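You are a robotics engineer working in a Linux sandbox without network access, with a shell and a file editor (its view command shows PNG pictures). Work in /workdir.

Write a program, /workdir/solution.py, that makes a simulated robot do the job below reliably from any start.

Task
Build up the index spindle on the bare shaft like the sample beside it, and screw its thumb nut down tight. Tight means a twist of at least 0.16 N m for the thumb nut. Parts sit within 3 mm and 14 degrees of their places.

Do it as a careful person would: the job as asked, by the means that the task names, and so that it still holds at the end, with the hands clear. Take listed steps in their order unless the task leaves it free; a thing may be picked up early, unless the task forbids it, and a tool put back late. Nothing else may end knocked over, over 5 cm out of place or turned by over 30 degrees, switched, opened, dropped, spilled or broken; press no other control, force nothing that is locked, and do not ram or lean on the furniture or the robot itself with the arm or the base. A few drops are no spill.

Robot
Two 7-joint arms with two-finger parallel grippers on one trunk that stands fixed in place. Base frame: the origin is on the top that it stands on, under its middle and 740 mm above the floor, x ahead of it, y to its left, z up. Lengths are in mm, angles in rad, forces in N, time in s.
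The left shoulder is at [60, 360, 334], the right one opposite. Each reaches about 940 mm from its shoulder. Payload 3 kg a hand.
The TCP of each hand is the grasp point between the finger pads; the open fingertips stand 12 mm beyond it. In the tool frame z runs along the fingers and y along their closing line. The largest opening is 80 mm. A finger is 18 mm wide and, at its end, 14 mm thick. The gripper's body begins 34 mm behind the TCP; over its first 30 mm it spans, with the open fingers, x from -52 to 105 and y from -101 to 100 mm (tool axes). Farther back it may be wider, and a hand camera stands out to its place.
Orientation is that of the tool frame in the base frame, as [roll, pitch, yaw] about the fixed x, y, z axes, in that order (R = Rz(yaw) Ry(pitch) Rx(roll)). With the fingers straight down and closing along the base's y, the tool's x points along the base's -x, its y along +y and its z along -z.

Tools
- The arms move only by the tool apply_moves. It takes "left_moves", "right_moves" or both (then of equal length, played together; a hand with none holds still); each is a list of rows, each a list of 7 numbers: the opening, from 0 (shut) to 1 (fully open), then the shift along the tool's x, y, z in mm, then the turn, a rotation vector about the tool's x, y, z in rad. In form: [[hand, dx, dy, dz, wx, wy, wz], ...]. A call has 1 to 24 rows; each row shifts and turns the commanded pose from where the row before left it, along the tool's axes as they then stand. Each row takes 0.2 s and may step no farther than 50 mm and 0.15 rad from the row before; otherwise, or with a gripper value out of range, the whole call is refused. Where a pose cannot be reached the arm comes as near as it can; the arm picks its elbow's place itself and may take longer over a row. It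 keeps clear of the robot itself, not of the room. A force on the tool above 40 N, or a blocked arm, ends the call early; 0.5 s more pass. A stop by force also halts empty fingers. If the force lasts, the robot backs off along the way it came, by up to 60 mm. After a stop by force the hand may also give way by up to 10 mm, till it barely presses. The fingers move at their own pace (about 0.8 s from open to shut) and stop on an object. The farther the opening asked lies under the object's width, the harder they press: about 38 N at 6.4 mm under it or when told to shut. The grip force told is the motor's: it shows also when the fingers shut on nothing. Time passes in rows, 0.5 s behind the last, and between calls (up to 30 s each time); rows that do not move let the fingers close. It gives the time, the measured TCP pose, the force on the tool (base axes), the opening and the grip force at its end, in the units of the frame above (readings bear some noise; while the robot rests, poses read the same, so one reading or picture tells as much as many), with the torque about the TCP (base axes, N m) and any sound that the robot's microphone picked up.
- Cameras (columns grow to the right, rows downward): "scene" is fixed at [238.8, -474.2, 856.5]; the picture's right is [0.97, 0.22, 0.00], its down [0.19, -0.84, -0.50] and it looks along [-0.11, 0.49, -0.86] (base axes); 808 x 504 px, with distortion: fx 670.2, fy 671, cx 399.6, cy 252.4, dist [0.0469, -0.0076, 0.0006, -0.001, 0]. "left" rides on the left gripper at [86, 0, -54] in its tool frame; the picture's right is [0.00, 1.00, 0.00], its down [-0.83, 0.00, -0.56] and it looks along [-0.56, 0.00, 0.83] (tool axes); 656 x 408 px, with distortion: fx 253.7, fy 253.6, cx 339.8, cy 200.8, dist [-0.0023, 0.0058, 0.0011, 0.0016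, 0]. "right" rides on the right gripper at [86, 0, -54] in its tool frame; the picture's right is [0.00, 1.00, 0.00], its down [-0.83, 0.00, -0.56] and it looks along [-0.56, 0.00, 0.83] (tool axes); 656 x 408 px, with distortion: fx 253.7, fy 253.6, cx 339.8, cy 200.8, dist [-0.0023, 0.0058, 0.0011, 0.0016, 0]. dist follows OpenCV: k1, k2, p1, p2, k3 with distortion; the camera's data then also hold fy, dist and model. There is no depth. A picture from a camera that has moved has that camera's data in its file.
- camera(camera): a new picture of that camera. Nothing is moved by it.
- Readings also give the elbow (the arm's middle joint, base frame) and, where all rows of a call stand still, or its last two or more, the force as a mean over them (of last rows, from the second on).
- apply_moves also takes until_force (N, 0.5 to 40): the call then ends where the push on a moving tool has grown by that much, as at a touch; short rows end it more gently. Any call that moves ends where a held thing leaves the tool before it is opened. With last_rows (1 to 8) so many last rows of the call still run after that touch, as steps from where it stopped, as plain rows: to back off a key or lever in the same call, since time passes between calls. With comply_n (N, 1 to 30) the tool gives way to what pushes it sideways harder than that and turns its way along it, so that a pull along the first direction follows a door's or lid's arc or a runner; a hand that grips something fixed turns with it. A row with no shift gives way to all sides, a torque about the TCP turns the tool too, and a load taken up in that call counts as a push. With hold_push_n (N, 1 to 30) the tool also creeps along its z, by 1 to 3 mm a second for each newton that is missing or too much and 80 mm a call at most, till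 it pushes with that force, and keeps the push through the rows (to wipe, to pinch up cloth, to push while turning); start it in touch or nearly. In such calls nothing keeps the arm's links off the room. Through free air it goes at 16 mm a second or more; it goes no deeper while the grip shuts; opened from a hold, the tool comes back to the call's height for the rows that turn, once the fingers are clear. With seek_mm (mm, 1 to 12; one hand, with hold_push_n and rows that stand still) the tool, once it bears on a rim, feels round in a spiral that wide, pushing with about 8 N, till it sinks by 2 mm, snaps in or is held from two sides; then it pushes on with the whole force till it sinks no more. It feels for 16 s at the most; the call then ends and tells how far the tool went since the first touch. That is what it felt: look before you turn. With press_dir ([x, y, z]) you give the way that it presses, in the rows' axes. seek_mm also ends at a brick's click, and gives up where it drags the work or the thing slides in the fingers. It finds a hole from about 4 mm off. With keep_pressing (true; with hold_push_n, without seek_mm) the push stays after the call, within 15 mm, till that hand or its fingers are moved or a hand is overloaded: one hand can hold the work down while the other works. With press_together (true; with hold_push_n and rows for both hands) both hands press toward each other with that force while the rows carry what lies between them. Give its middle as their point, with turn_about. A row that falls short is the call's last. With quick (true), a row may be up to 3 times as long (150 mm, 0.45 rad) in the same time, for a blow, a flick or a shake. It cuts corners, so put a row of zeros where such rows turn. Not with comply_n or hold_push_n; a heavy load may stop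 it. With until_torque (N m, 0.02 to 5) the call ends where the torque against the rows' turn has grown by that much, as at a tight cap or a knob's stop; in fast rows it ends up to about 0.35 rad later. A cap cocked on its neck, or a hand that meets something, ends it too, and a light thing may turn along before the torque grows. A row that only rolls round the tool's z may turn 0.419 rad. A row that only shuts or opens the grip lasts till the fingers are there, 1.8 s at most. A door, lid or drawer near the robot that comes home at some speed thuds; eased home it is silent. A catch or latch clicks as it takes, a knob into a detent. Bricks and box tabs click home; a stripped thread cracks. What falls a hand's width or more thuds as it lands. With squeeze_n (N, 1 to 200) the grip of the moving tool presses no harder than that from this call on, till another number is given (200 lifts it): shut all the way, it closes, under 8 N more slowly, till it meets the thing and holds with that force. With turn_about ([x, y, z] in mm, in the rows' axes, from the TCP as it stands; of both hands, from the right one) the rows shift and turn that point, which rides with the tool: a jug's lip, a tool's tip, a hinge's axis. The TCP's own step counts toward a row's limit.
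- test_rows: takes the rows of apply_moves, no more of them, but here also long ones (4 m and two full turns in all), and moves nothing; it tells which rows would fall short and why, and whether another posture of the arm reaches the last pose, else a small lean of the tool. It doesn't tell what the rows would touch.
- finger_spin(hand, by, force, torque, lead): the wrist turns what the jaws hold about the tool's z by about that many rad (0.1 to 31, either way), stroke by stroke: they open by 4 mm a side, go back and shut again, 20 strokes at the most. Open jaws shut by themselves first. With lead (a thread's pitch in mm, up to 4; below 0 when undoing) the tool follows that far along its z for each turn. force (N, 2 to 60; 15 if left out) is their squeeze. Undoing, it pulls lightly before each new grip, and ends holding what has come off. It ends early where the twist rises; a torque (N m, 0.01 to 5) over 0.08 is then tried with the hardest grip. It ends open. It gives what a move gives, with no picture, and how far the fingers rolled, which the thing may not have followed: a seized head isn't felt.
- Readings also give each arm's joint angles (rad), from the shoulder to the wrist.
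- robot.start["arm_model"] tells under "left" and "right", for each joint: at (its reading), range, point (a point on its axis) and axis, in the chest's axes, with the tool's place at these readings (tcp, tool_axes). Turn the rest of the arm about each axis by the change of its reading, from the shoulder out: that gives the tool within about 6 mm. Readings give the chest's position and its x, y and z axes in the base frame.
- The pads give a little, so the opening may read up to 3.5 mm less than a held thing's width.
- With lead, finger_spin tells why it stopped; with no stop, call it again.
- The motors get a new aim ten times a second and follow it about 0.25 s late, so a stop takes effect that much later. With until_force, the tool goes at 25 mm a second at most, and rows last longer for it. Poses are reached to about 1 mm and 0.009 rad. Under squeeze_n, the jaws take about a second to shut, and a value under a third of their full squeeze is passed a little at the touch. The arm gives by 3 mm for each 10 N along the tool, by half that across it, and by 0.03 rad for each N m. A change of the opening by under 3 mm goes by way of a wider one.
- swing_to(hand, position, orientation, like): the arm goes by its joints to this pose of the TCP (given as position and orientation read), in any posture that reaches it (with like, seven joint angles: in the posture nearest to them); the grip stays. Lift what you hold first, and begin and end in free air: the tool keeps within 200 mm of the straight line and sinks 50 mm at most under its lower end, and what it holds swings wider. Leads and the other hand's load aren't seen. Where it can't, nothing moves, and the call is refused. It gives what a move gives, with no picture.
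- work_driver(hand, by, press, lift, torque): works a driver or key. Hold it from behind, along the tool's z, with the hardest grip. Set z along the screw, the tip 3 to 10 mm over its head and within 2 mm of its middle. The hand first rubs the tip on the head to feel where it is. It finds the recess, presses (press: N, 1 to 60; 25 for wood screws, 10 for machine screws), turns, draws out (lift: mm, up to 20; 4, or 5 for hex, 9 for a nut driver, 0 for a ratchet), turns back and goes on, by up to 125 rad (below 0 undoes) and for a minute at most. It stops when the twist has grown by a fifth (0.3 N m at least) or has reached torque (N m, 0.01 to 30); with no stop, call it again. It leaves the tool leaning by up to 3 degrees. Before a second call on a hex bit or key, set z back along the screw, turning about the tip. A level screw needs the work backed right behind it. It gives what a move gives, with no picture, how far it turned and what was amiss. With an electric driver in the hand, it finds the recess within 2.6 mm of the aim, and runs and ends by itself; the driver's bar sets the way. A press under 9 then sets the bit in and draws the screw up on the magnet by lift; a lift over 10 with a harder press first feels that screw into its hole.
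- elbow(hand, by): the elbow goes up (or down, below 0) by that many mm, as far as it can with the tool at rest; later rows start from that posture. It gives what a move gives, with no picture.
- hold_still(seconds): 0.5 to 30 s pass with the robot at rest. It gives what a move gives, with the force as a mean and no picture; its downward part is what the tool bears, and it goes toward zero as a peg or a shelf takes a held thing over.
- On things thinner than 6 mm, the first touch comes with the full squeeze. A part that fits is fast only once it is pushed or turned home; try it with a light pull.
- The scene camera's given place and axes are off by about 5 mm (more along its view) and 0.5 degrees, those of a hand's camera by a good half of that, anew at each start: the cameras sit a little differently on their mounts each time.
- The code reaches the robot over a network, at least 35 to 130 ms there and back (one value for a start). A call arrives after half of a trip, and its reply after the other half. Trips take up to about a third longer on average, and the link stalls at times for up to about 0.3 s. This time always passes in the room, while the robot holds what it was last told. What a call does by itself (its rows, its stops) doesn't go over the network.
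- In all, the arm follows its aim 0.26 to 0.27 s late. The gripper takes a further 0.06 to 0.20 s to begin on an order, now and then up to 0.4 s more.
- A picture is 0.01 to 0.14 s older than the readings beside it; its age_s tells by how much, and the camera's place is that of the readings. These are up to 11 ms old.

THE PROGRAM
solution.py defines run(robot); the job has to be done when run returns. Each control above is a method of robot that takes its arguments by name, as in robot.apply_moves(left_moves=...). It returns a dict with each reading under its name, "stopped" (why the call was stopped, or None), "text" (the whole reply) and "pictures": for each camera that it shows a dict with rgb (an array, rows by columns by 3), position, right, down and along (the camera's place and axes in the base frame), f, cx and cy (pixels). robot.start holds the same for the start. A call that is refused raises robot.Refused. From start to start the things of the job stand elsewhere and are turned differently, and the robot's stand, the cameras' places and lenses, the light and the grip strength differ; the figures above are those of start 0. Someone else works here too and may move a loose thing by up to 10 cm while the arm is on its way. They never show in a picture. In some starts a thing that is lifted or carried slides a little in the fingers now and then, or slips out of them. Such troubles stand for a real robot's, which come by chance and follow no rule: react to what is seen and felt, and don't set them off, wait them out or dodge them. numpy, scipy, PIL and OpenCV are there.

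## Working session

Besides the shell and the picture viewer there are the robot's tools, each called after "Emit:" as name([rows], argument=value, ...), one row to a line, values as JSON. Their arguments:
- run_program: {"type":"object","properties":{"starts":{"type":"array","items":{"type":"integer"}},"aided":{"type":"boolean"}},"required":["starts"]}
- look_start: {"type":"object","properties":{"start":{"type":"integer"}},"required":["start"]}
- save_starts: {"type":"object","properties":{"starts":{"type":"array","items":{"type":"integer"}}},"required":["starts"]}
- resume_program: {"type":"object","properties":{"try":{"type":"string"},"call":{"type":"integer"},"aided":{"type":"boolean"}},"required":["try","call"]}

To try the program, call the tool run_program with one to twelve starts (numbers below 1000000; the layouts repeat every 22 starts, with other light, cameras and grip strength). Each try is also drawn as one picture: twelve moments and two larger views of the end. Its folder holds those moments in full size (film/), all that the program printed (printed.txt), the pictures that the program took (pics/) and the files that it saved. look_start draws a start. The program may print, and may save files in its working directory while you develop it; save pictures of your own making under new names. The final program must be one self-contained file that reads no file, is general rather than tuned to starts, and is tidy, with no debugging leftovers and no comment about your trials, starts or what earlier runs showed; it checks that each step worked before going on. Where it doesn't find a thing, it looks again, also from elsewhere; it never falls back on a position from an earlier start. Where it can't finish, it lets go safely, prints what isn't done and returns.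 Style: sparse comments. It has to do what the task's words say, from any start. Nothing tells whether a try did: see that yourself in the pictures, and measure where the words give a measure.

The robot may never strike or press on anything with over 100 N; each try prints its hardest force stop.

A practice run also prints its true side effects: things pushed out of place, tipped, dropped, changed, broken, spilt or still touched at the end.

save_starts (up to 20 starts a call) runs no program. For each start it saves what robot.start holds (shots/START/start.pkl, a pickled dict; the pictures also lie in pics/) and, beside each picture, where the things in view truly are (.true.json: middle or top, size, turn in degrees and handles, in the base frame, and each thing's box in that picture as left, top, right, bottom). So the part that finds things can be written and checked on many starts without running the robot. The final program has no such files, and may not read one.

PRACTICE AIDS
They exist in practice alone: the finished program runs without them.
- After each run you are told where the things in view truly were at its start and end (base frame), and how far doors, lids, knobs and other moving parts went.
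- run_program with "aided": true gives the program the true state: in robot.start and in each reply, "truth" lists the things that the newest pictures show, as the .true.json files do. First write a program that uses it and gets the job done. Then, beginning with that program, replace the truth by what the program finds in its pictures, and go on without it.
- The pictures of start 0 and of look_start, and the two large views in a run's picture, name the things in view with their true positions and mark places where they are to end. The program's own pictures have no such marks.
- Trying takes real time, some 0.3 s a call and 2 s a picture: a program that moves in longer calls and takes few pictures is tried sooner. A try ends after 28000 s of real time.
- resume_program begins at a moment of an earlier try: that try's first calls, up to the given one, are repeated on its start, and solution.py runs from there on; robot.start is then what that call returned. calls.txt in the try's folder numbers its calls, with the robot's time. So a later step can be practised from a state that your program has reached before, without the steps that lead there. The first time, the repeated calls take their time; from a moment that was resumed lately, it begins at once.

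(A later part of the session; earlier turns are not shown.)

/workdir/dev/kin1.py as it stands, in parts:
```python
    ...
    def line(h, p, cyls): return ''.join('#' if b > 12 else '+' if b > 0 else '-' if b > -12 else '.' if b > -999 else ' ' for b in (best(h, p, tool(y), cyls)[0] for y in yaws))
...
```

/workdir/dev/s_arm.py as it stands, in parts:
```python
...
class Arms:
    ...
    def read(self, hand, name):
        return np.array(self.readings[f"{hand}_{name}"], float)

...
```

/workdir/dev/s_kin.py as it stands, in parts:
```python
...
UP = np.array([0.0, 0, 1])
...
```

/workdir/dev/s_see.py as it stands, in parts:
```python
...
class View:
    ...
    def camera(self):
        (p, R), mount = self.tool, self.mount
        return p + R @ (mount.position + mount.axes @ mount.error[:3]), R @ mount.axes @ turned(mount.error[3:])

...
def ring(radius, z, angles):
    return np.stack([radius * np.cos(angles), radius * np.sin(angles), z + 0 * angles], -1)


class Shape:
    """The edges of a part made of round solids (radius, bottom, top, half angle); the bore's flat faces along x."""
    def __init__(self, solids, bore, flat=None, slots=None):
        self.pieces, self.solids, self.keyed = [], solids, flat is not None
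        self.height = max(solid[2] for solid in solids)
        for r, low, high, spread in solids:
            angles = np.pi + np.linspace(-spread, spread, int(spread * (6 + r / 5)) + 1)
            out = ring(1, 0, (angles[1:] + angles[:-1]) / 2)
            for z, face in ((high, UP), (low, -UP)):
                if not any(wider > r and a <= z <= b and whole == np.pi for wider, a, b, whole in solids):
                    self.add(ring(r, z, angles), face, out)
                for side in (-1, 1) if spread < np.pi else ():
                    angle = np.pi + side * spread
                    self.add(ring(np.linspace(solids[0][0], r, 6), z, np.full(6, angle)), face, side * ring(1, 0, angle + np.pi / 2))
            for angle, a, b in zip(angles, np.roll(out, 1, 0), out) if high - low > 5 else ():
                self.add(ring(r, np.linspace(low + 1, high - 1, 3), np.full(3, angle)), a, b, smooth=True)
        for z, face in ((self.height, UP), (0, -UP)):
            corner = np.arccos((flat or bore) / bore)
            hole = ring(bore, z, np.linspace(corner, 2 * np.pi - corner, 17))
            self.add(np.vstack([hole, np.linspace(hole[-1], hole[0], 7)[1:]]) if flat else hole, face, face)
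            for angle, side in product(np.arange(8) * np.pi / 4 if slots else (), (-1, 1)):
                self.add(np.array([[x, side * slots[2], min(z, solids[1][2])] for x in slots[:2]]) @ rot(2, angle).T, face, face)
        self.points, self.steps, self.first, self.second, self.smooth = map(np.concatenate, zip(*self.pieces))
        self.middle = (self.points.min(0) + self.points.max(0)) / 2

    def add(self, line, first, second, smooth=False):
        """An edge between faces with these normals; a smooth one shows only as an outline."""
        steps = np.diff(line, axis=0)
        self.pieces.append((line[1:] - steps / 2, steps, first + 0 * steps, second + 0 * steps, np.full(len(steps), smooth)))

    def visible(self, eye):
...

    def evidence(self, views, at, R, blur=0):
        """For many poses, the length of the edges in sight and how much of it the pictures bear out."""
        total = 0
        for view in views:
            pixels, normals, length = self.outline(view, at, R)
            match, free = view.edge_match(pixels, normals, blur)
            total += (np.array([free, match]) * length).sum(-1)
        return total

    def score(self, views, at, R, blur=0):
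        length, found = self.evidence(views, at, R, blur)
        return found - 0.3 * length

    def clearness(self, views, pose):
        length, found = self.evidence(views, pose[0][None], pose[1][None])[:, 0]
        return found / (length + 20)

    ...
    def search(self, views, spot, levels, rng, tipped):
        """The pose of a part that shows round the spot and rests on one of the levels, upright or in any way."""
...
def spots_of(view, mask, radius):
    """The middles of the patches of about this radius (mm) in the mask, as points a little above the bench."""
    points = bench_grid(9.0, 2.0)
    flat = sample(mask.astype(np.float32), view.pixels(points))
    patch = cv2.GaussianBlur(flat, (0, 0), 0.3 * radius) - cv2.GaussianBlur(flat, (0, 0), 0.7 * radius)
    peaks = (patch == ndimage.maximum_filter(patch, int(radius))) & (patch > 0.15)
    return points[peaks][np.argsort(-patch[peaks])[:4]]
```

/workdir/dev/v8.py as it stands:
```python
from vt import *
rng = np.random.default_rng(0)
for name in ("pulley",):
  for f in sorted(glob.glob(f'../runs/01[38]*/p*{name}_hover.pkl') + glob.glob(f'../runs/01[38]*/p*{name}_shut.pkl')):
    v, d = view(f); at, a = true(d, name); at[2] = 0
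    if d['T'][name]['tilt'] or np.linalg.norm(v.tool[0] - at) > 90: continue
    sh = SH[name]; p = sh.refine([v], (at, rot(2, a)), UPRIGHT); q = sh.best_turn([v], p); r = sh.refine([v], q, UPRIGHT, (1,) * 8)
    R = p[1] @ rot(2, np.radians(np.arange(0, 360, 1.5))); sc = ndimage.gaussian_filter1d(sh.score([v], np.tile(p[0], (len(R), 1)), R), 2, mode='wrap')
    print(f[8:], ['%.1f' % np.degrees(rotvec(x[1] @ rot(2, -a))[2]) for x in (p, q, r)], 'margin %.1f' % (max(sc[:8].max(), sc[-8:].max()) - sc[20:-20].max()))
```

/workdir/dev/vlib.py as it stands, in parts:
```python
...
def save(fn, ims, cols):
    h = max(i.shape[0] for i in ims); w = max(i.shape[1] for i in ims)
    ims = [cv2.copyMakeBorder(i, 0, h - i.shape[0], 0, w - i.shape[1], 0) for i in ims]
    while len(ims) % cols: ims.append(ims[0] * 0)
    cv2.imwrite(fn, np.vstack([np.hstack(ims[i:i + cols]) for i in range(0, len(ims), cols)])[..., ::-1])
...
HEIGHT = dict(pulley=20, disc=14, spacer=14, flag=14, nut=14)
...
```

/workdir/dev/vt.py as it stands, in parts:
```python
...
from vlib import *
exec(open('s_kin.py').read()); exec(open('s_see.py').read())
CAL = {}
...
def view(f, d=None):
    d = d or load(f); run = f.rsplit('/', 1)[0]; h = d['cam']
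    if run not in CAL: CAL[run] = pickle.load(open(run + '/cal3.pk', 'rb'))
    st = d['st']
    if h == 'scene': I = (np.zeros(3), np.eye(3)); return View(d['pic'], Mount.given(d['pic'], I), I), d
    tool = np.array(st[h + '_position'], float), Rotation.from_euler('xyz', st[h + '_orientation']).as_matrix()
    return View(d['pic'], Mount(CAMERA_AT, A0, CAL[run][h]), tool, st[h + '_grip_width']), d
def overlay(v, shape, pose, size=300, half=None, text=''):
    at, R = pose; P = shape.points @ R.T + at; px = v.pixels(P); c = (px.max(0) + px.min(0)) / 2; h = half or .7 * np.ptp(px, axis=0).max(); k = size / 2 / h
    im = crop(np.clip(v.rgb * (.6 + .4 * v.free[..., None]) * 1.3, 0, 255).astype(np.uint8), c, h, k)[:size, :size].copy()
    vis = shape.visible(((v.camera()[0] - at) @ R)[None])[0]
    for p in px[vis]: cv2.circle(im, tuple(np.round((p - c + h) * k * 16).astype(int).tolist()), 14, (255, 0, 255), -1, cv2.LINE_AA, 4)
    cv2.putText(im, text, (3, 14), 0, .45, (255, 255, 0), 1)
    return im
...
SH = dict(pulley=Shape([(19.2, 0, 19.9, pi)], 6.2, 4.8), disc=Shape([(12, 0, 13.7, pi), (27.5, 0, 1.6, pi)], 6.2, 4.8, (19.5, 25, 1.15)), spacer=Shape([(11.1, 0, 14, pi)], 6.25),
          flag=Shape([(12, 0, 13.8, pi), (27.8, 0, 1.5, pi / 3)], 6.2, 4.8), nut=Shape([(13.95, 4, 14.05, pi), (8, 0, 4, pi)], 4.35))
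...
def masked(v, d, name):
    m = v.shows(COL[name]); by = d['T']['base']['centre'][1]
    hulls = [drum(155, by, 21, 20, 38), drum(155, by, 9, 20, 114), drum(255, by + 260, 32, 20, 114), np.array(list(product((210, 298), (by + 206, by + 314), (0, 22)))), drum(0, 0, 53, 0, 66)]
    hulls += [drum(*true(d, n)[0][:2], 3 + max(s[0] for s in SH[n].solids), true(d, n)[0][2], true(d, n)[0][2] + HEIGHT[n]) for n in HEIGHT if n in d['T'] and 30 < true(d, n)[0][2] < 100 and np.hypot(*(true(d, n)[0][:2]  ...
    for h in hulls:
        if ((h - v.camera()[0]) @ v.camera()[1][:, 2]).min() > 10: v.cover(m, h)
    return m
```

```bash
cd /workdir/dev; python3 - <<'E'
s=open('s_see.py').read()
a=s.index('            for angle, a, b in zip(angles, np.roll'); b=s.index('        for z, face in ((self.height')
s=s[:a]+s[b:]
s=s.replace('''        self.points, self.steps, self.first, self.second, self.smooth = map(np.concatenate, zip(*self.pieces))
''','''        self.points, self.steps, self.first, self.second = map(np.concatenate, zip(*self.pieces))
        self.flanks = np.array([(r, low + t * (high - low), side, (high - low) / 4) for r, low, high, _ in solids
                                for t in (0.2, 0.4, 0.6, 0.8) for side in (-1, 1) if high - low > 3]).T
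        self.steps = np.vstack([self.steps, np.outer(self.flanks[3], UP)])
''')
a=s.index('    def add('); b=s.index('    def evidence(')
s=s[:a]+'''    def add(self, line, first, second):
        """An edge between two faces with these normals."""
        steps = np.diff(line, axis=0)
        self.pieces.append((line[1:] - steps / 2, steps, first + 0 * steps, second + 0 * steps))

    def seen_from(self, eye):
        """For many eyes, the points of the edges and of the flanks' outlines, and which of them show."""
        r, z, side, _ = self.flanks
        away, way = np.hypot(eye[:, :1], eye[:, 1:2]), np.arctan2(eye[:, 1:2], eye[:, :1])
        flanks = ring(r, z, way + side * np.arccos(r / np.maximum(away, r)))
        points = np.hstack([np.broadcast_to(self.points, (len(eye), *self.points.shape)), flanks])
        first, second = (eye @ normal.T > (self.points * normal).sum(1) for normal in (self.first, self.second))
        shown = np.hstack([first | second, away > r])
        (px, py, pz), (x, y, z) = np.moveaxis(points, -1, 0), np.moveaxis(eye[:, None] - points, -1, 0)
        nearest = -(px * x + py * y) / (x * x + y * y + 1e-6)
        for r, low, high, spread in self.solids if len(self.solids) > 1 else ():
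            a, b = (low + 0.1 - pz) / (z + 1e-6), (high - 0.1 - pz) / (z + 1e-6)
            enter, leave = np.maximum(np.minimum(a, b), 0), np.maximum(a, b)
            t = np.clip(nearest, enter, leave)
            distance = np.hypot(px + t * x, py + t * y)
            shown &= (leave < 0) | (distance > r - 0.3) | (-px - t * x < np.cos(spread) * distance)
        return points, shown

    def outline(self, view, at, R):
        """For many poses, the edges' pixels, their normals in the picture and their lengths (mm) where they show."""
        eye, axes = view.camera()
        points, shown = self.seen_from(np.einsum("ni,nij->nj", eye - at, R))
        to_picture = (view.K @ axes.T @ R).transpose(0, 2, 1)
        seen = points @ to_picture + ((at - eye) @ axes @ view.K.T)[:, None]
        pixels, steps = seen[..., :2] / np.maximum(seen[..., 2:], 1), self.steps @ to_picture
        dx, dy = np.moveaxis(steps[..., :2] - pixels * steps[..., 2:], -1, 0) / view.K[0, 0]
        length = np.hypot(dx, dy) + 1e-6
        return pixels, np.stack([dy / length, -dx / length], -1), length * shown

'''+s[b:]
open('s_see.py','w').write(s)
s=open('vt.py').read()
s=s.replace("at, R = pose; P = shape.points @ R.T + at; px = v.pixels(P);","at, R = pose; px, _, vis = (x[0] for x in shape.outline(v, at[None], R[None])); vis = vis > 0;")
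s=s.replace("    vis = shape.visible(((v.camera()[0] - at) @ R)[None])[0]\n","")
s+='''
import os
if os.environ.get('P') == '1': SH['pulley'] = Shape([(17.8, 0, 19.9, pi), (19.2, 0, 1.2, pi), (19.2, 18.7, 19.9, pi)], 6.2, 4.8)
'''
open('vt.py','w').write(s)
E
python3 v8.py > /tmp/o1 & P=1 python3 v8.py | cut -d' ' -f2- > /tmp/o2; wait; paste /tmp/o1 /tmp/o2; python3 v3.py /tmp/a.png pulley > /tmp/o1 & P=1 python3 v3.py /tmp/b.png pulley > /tmp/o2; wait; cat /tmp/o1 /tmp/o2
```

```text
013_start1/p010_pulley_hover.pkl ['0.9', '0.9', '1.1'] margin 9.9	['1.2', '-3.3', '0.7'] margin 8.8
013_start1/p015_pulley_hover.pkl ['-0.0', '-3.0', '-0.4'] margin 8.2	['-0.1', '-3.1', '-0.5'] margin 8.5
013_start1/p016_pulley_shut.pkl ['0.5', '-4.0', '0.2'] margin 7.8	['0.6', '-5.4', '0.2'] margin 7.5
013_start2/p014_pulley_hover.pkl ['-0.3', '4.2', '0.4'] margin 8.5	['-0.0', '-6.0', '-1.0'] margin 8.1
013_start2/p015_pulley_hover.pkl ['-0.0', '-1.5', '-0.3'] margin 8.5	['0.1', '-1.4', '-0.0'] margin 8.0
013_start2/p016_pulley_shut.pkl ['1.5', '-3.0', '1.1'] margin 7.2	['1.7', '-2.8', '1.3'] margin 6.2
018_start18/p014_pulley_hover.pkl ['-0.6', '-71.1', '-70.9'] margin -0.1	['2.9', '148.4', '152.8'] margin -7.8
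018_start18/p015_pulley_hover.pkl ['-1.1', '-1.1', '-1.2'] margin 10.8	['-1.0', '-1.0', '-1.2'] margin 10.6
018_start18/p016_pulley_shut.pkl ['0.1', '0.1', '0.1'] margin 7.3	['0.2', '0.2', '0.3'] margin 6.6
018_start20/p014_pulley_hover.pkl ['-0.6', '0.9', '-0.3'] margin 3.7	['-0.2', '-0.2', '-0.2'] margin 3.4
018_start20/p015_pulley_shut.pkl ['-1.3', '0.2', '-1.3'] margin 3.1	['-2.2', '-0.7', '-2.5'] margin 3.3
018_start20/p019_pulley_hover.pkl ['1.0', '-0.5', '0.9'] margin 12.5	['1.2', '-1.8', '1.0'] margin 12.8
018_start20/p020_pulley_shut.pkl ['0.3', '1.8', '0.4'] margin 10.4	['0.6', '2.1', '0.7'] margin 9.9
018_start21/p010_pulley_hover.pkl ['1.9', '1.9', '2.2'] margin 9.7	['2.0', '3.5', '2.5'] margin 9.9
018_start21/p011_pulley_hover.pkl ['-0.2', '-4.7', '-0.8'] margin 10.0	['-0.0', '-4.5', '-0.7'] margin 9.9
018_start21/p012_pulley_shut.pkl ['0.8', '3.8', '1.2'] margin 8.1	['0.9', '3.9', '1.2'] margin 7.4
018_start3/p010_pulley_hover.pkl ['-0.6', '-0.6', '-0.7'] margin 8.8	['-0.6', '-0.6', '-0.7'] margin 9.5
018_start3/p015_pulley_hover.pkl ['0.1', '-1.4', '-0.0'] margin 11.6	['0.2', '-1.3', '0.1'] margin 11.4
018_start3/p016_pulley_shut.pkl ['-1.0', '-7.0', '-1.6'] margin 5.7	['-0.9', '-6.9', '-1.7'] margin 5.6
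018_start5/p011_pulley_hover.pkl ['0.3', '-7.2', '-1.7'] margin 5.1	['0.3', '-7.2', '-1.8'] margin 4.8
018_start5/p012_pulley_shut.pkl ['0.8', '-2.2', '0.1'] margin 4.9	['0.2', '-1.3', '-0.2'] margin 5.0
018_start5/p020_pulley_hover.pkl ['0.5', '0.5', '0.6'] margin 10.2	['0.9', '-0.6', '0.7'] margin 8.7
018_start5/p021_pulley_shut.pkl ['1.8', '1.8', '2.0'] margin 8.7	['1.8', '1.8', '2.0'] margin 7.0
018_start6/p010_pulley_hover.pkl ['1.6', '6.1', '2.3'] margin 8.1	['1.7', '6.2', '2.3'] margin 7.9
018_start6/p011_pulley_shut.pkl ['0.9', '-0.6', '0.9'] margin 6.8	['1.1', '-1.9', '0.9'] margin 5.1
013_start1/p016_pulley           pitch  0.00 y  0.2 e 1.2 yaw  0.5 | -0.9 -0.1  0.5 ty -0.8 rz -0.3 c1.03| -0.9 -0.1  0.4 ty -0.9 rz -0.3 c0.94| -0.3 -0.0  0.1 ty -0.5 rz -0.4 c0.79| -0.1 -0.1  0.0 ty -0.4 rz -0.4 c0.79
013_start2/p016_pulley           pitch  0.00 y -0.1 e 1.1 yaw  0.8 | -1.7  0.0  1.0 ty -1.0 rz -0.6 c1.12|  0.4 -0.0 -0.0 ty -0.0 rz -0.1 c0.79| -1.4  0.1  0.9 ty -0.9 rz -0.0 c0.94| -1.4  0.1  0.9 ty -0.9 rz -0.1 c0.95
018_start18/p016_pulley          pitch -0.00 y  0.1 e 0.9 yaw  0.0 | -1.0 -0.0  0.6 ty -0.9 rz  0.5 c1.05| -2.0  0.0  1.1 ty -1.8 rz  0.6 c0.75| -0.2  0.3  0.1 ty -0.6 rz -0.0 c0.75| -0.1  0.1  0.1 ty -0.4 rz  0.2 c0.83
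018_start20/p015_pulley          pitch -0.25 y  0.6 e 1.8 yaw -0.9 | -1.4  0.1  0.9 ty -0.6 rz  0.6 c0.95|  1.3 -0.2 -0.7 ty -0.2 rz -0.2 c0.86| -1.9  0.1  1.3 ty -0.5 rz  1.2 c0.78
018_start20/p020_pulley          pitch  0.25 y -0.1 e 0.6 yaw  0.0 | -1.3  0.1  0.7 ty -1.0 rz -0.5 c1.17| -1.3 -0.0  0.8 ty -1.0 rz  0.2 c0.88| -0.3  0.1  0.3 ty -0.2 rz -0.1 c0.95|  0.1  0.0  0.1 ty  0.1 rz  0.1 c0.99
018_start21/p012_pulley          pitch -0.00 y -0.4 e 0.3 yaw  0.4 | -1.6  0.1  1.0 ty -1.1 rz  0.3 c1.09| -1.0 -0.0  0.6 ty -0.7 rz  0.3 c0.95| -1.7  0.1  1.0 ty -1.0 rz  0.2 c0.81| -2.0  0.2  1.2 ty -1.1 rz  0.3 c0.82
018_start3/p016_pulley           pitch  0.25 y  0.1 e 0.4 yaw -1.1 | -1.5  0.0  0.9 ty -1.2 rz -0.2 c1.12| -0.6  0.1  0.5 ty -0.5 rz -0.6 c1.06| -1.5  0.0  0.9 ty -1.4 rz -0.7 c0.94| -1.2  0.1  0.8 ty -1.1 rz -1.3 c0.92
018_start5/p012_pulley           pitch -0.25 y -0.0 e 2.0 yaw  0.4 | -1.0 -0.0  0.7 ty -0.5 rz -0.2 c1.01|  1.4 -0.0 -0.8 ty  0.1 rz -0.2 c0.79| -1.6  0.0  1.1 ty -0.6 rz  0.2 c0.77
018_start5/p021_pulley           pitch  0.00 y -0.4 e 0.8 yaw  1.1 | -1.7 -0.1  1.0 ty -1.0 rz -0.5 c1.11|  0.6  0.0 -0.1 ty  0.1 rz  0.2 c0.93|  0.0 -0.0  0.2 ty -0.3 rz  0.3 c0.93| -0.5 -0.0  0.4 ty -0.4 rz  0.2 c0.88
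018_start6/p011_pulley           pitch  0.25 y -0.2 e 0.9 yaw  0.7 | -0.8 -0.0  0.4 ty -0.9 rz  0.1 c1.08| -0.8 -0.2  0.3 ty -1.0 rz  1.9 c0.80|  0.2 -0.0 -0.1 ty -0.2 rz  0.2 c1.00|  0.2  0.0 -0.1 ty -0.1 rz  0.2 c1.02
013_start1/p016_pulley           pitch  0.00 y  0.3 e 1.3 yaw  0.5 |  0.5 -0.0 -0.2 ty  0.6 rz -0.0 c0.75|  0.4 -0.1 -0.2 ty  0.2 rz -0.1 c0.79|  0.1  0.0 -0.0 ty  0.2 rz -0.2 c0.60|  0.3 -0.0 -0.2 ty  0.2 rz -0.2 c0.60
013_start2/p016_pulley           pitch  0.00 y -0.1 e 1.2 yaw  0.9 |  0.0  0.1  0.1 ty  0.6 rz  0.0 c0.74|  0.9 -0.2 -0.3 ty  0.9 rz  0.4 c0.59|  0.0 -0.1  0.2 ty -0.1 rz  0.6 c0.76|  0.2 -0.1  0.1 ty  0.2 rz  0.6 c0.73
018_start18/p016_pulley          pitch -0.00 y  0.2 e 0.9 yaw  0.1 |  0.3 -0.1 -0.1 ty  0.5 rz -0.2 c0.78| -0.7  0.0  0.5 ty -0.9 rz  0.3 c0.70|  0.4  0.2 -0.2 ty  0.2 rz -0.3 c0.59|  0.5  0.0 -0.2 ty  0.3 rz -0.2 c0.66
018_start20/p015_pulley          pitch -0.25 y  0.7 e 1.7 yaw -1.2 |  0.6  0.0 -0.4 ty  0.8 rz  1.0 c0.55|  1.2 -0.1 -0.7 ty -0.3 rz -1.8 c0.70| -0.2 -0.2  0.2 ty -0.4 rz -0.2 c0.65
018_start20/p020_pulley          pitch  0.25 y -0.1 e 0.6 yaw  0.1 | -0.5  0.0  0.5 ty  0.2 rz -0.2 c0.93| -0.6 -0.1  0.6 ty  0.1 rz  0.5 c0.75|  0.5  0.1  0.1 ty  1.0 rz -0.0 c0.73|  0.9  0.1 -0.1 ty  1.3 rz  0.1 c0.74
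018_start21/p012_pulley          pitch -0.00 y -0.4 e 0.4 yaw  0.4 | -0.0 -0.0  0.1 ty  0.4 rz -0.1 c0.79|  0.3 -0.1 -0.0 ty  0.6 rz  0.0 c0.73| -0.1  0.1  0.2 ty  0.2 rz -0.1 c0.64| -0.6  0.1  0.5 ty  0.1 rz  0.0 c0.60
018_start3/p016_pulley           pitch  0.25 y  0.1 e 0.5 yaw -1.2 | -0.8 -0.0  0.7 ty -0.1 rz  0.1 c0.95|  0.0  0.0  0.4 ty  0.6 rz -0.2 c0.87| -0.8 -0.0  0.7 ty -0.3 rz -0.6 c0.81| -0.5  0.1  0.6 ty -0.0 rz -1.7 c0.80
018_start5/p012_pulley           pitch -0.25 y -0.0 e 2.0 yaw  0.2 |  1.2  0.0 -0.8 ty  1.0 rz -0.0 c0.61|  2.1 -0.1 -1.2 ty  0.7 rz -0.5 c0.69|  0.8 -0.0 -0.5 ty  0.7 rz  0.8 c0.53
018_start5/p021_pulley           pitch  0.00 y -0.5 e 0.9 yaw  1.0 | -0.2 -0.0  0.3 ty  0.4 rz  0.1 c0.71|  1.5  0.1 -0.6 ty  1.0 rz  0.6 c0.69|  0.8 -0.0 -0.2 ty  0.4 rz  0.6 c0.78|  0.5 -0.1 -0.0 ty  0.4 rz  0.6 c0.74
018_start6/p011_pulley           pitch  0.25 y -0.2 e 1.0 yaw  0.7 | -0.1 -0.0  0.1 ty  0.3 rz  0.1 c0.94| -0.1 -0.3  0.2 ty -0.0 rz  2.1 c0.74|  0.8 -0.0 -0.3 ty  1.0 rz  0.1 c0.83|  0.9 -0.0 -0.3 ty  1.0 rz  0.3 c0.87
```

```bash
cd /workdir/dev; cat > v9.py <<'E'
from vt import *
rng = np.random.default_rng(0); ims = []
jobs = [(f, 'flag') for f in glob.glob('../runs/018_start18/p04[89]*')] + [(f, 'disc') for f in sorted(glob.glob('../runs/018_start21/p02[5-9]*') + glob.glob('../runs/018_start21/p030*'))]
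jobs += [(f, n) for n in HEIGHT for f in sorted(glob.glob(f'../runs/01[38]*/p*{n}_hover.pkl'))[1::4]]
for f, name in jobs:
    v, d = view(f); sh = SH[name]; c = np.array(d['T'][name]['centre'])
    sp = spots_of(v, masked(v, d, name), RAD[name]); sp = [s for s in sp if np.linalg.norm(s - c) < 40]
    if not sp: print(f, 'none'); continue
    t = time.time(); up = sh.search([v], sp[0], [0], rng, False); tp = sh.search([v], sp[0], [0], rng, True)
    sc = [sh.score([v], p[0][None], p[1][None])[0] for p in (up, tp)]
    print(f[8:], name, 'up %.2f %.0f' % (sh.clearness([v], up), sc[0]), 'tip %.2f %.0f tilt %.0f' % (sh.clearness([v], tp), sc[1], np.degrees(np.arccos(tp[1][2, 2]))), tp[0] + tp[1] @ sh.middle - c, d['T'][name]['tilt'], '%.1fs' % (time.time() - t))
    ims.append(overlay(v, sh, tp, 200))
save('/tmp/a.png', ims, 8)
E
OMP_NUM_THREADS=1 python3 v9.py
```

```text
018_start18/p048_lost.pkl flag up 0.50 62 tip 0.90 182 tilt 179 [-1.39  1.83 -2.34] 180 0.8s
018_start18/p049_flag_hover.pkl flag up 0.56 64 tip 0.84 135 tilt 179 [-1.81  1.43 -1.01] 180 1.0s
018_start21/p025_lost.pkl disc up 0.46 79 tip 1.12 339 tilt 28 [-0.05 -0.81  1.31] 27 1.2s
018_start21/p026_calleft.pkl disc up 0.28 -1 tip 0.78 187 tilt 27 [ 0.44 -1.24 -1.74] 27 1.0s
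018_start21/p027_calleft.pkl disc up 0.52 111 tip 1.10 400 tilt 27 [-0.26 -0.33 -0.17] 27 1.0s
018_start21/p028_calleft.pkl disc up 0.26 -10 tip 0.78 193 tilt 27 [-0.57 -1.23 -1.65] 27 0.9s
018_start21/p029_calleft.pkl disc up 0.31 9 tip 0.61 125 tilt 29 [-0.46 -1.52 -3.78] 27 1.3s
018_start21/p030_disc_hover.pkl disc up 0.15 -52 tip 0.56 91 tilt 27 [ 0.08 -0.74 -0.4 ] 27 1.5s
013_start1/p015_pulley_hover.pkl pulley up 1.07 186 tip 1.10 194 tilt 179 [-1.31  0.07 -0.17] 0 0.8s
018_start18/p015_pulley_hover.pkl pulley up 1.15 205 tip 1.17 210 tilt 179 [-0.69  0.08 -0.41] 0 0.7s
018_start21/p011_pulley_hover.pkl pulley up 1.11 193 tip 1.16 206 tilt 179 [-0.75  0.18 -0.86] 0 0.7s
018_start5/p011_pulley_hover.pkl pulley up 0.98 158 tip 1.02 169 tilt 179 [ 1.75 -0.99 -1.01] 0 0.8s
013_start2/p023_disc_hover.pkl disc up 1.09 354 tip 1.12 366 tilt 0 [-0.55  0.58  0.5 ] 0 0.9s
018_start20/p027_disc_hover.pkl disc up 1.20 410 tip 1.20 411 tilt 0 [ 0.05  0.43 -0.38] 0 1.1s
018_start3/p023_disc_hover.pkl disc up 1.14 382 tip 1.15 387 tilt 1 [ 0.24 -0.09 -0.56] 0 1.0s
018_start6/p018_disc_hover.pkl disc up 0.98 304 tip 1.00 312 tilt 1 [ 1.    0.23 -0.72] 0 1.4s
013_start2/p032_spacer_hover.pkl spacer up 0.97 116 tip 0.97 117 tilt 179 [-0.2  -0.44  0.08] 0 0.7s
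018_start20/p037_spacer_hover.pkl spacer up 0.82 86 tip 0.83 88 tilt 179 [-0.78 -1.71 -0.69] 0 1.2s
018_start3/p047_spacer_hover.pkl spacer up 0.88 101 tip 0.89 103 tilt 179 [-0.77 -0.16  0.  ] 0 0.8s
013_start2/p040_flag_hover.pkl flag up 0.95 181 tip 0.97 186 tilt 1 [-0.68  0.87 -1.15] 0 1.4s
018_start3/p056_flag_hover.pkl flag up 0.94 187 tip 0.95 192 tilt 1 [-0.06  0.31 -0.91] 0 1.1s
018_start3/p069_nut_hover.pkl nut up 0.91 110 tip 0.92 111 tilt 1 [0.79 0.64 0.05] 0 1.0s
```

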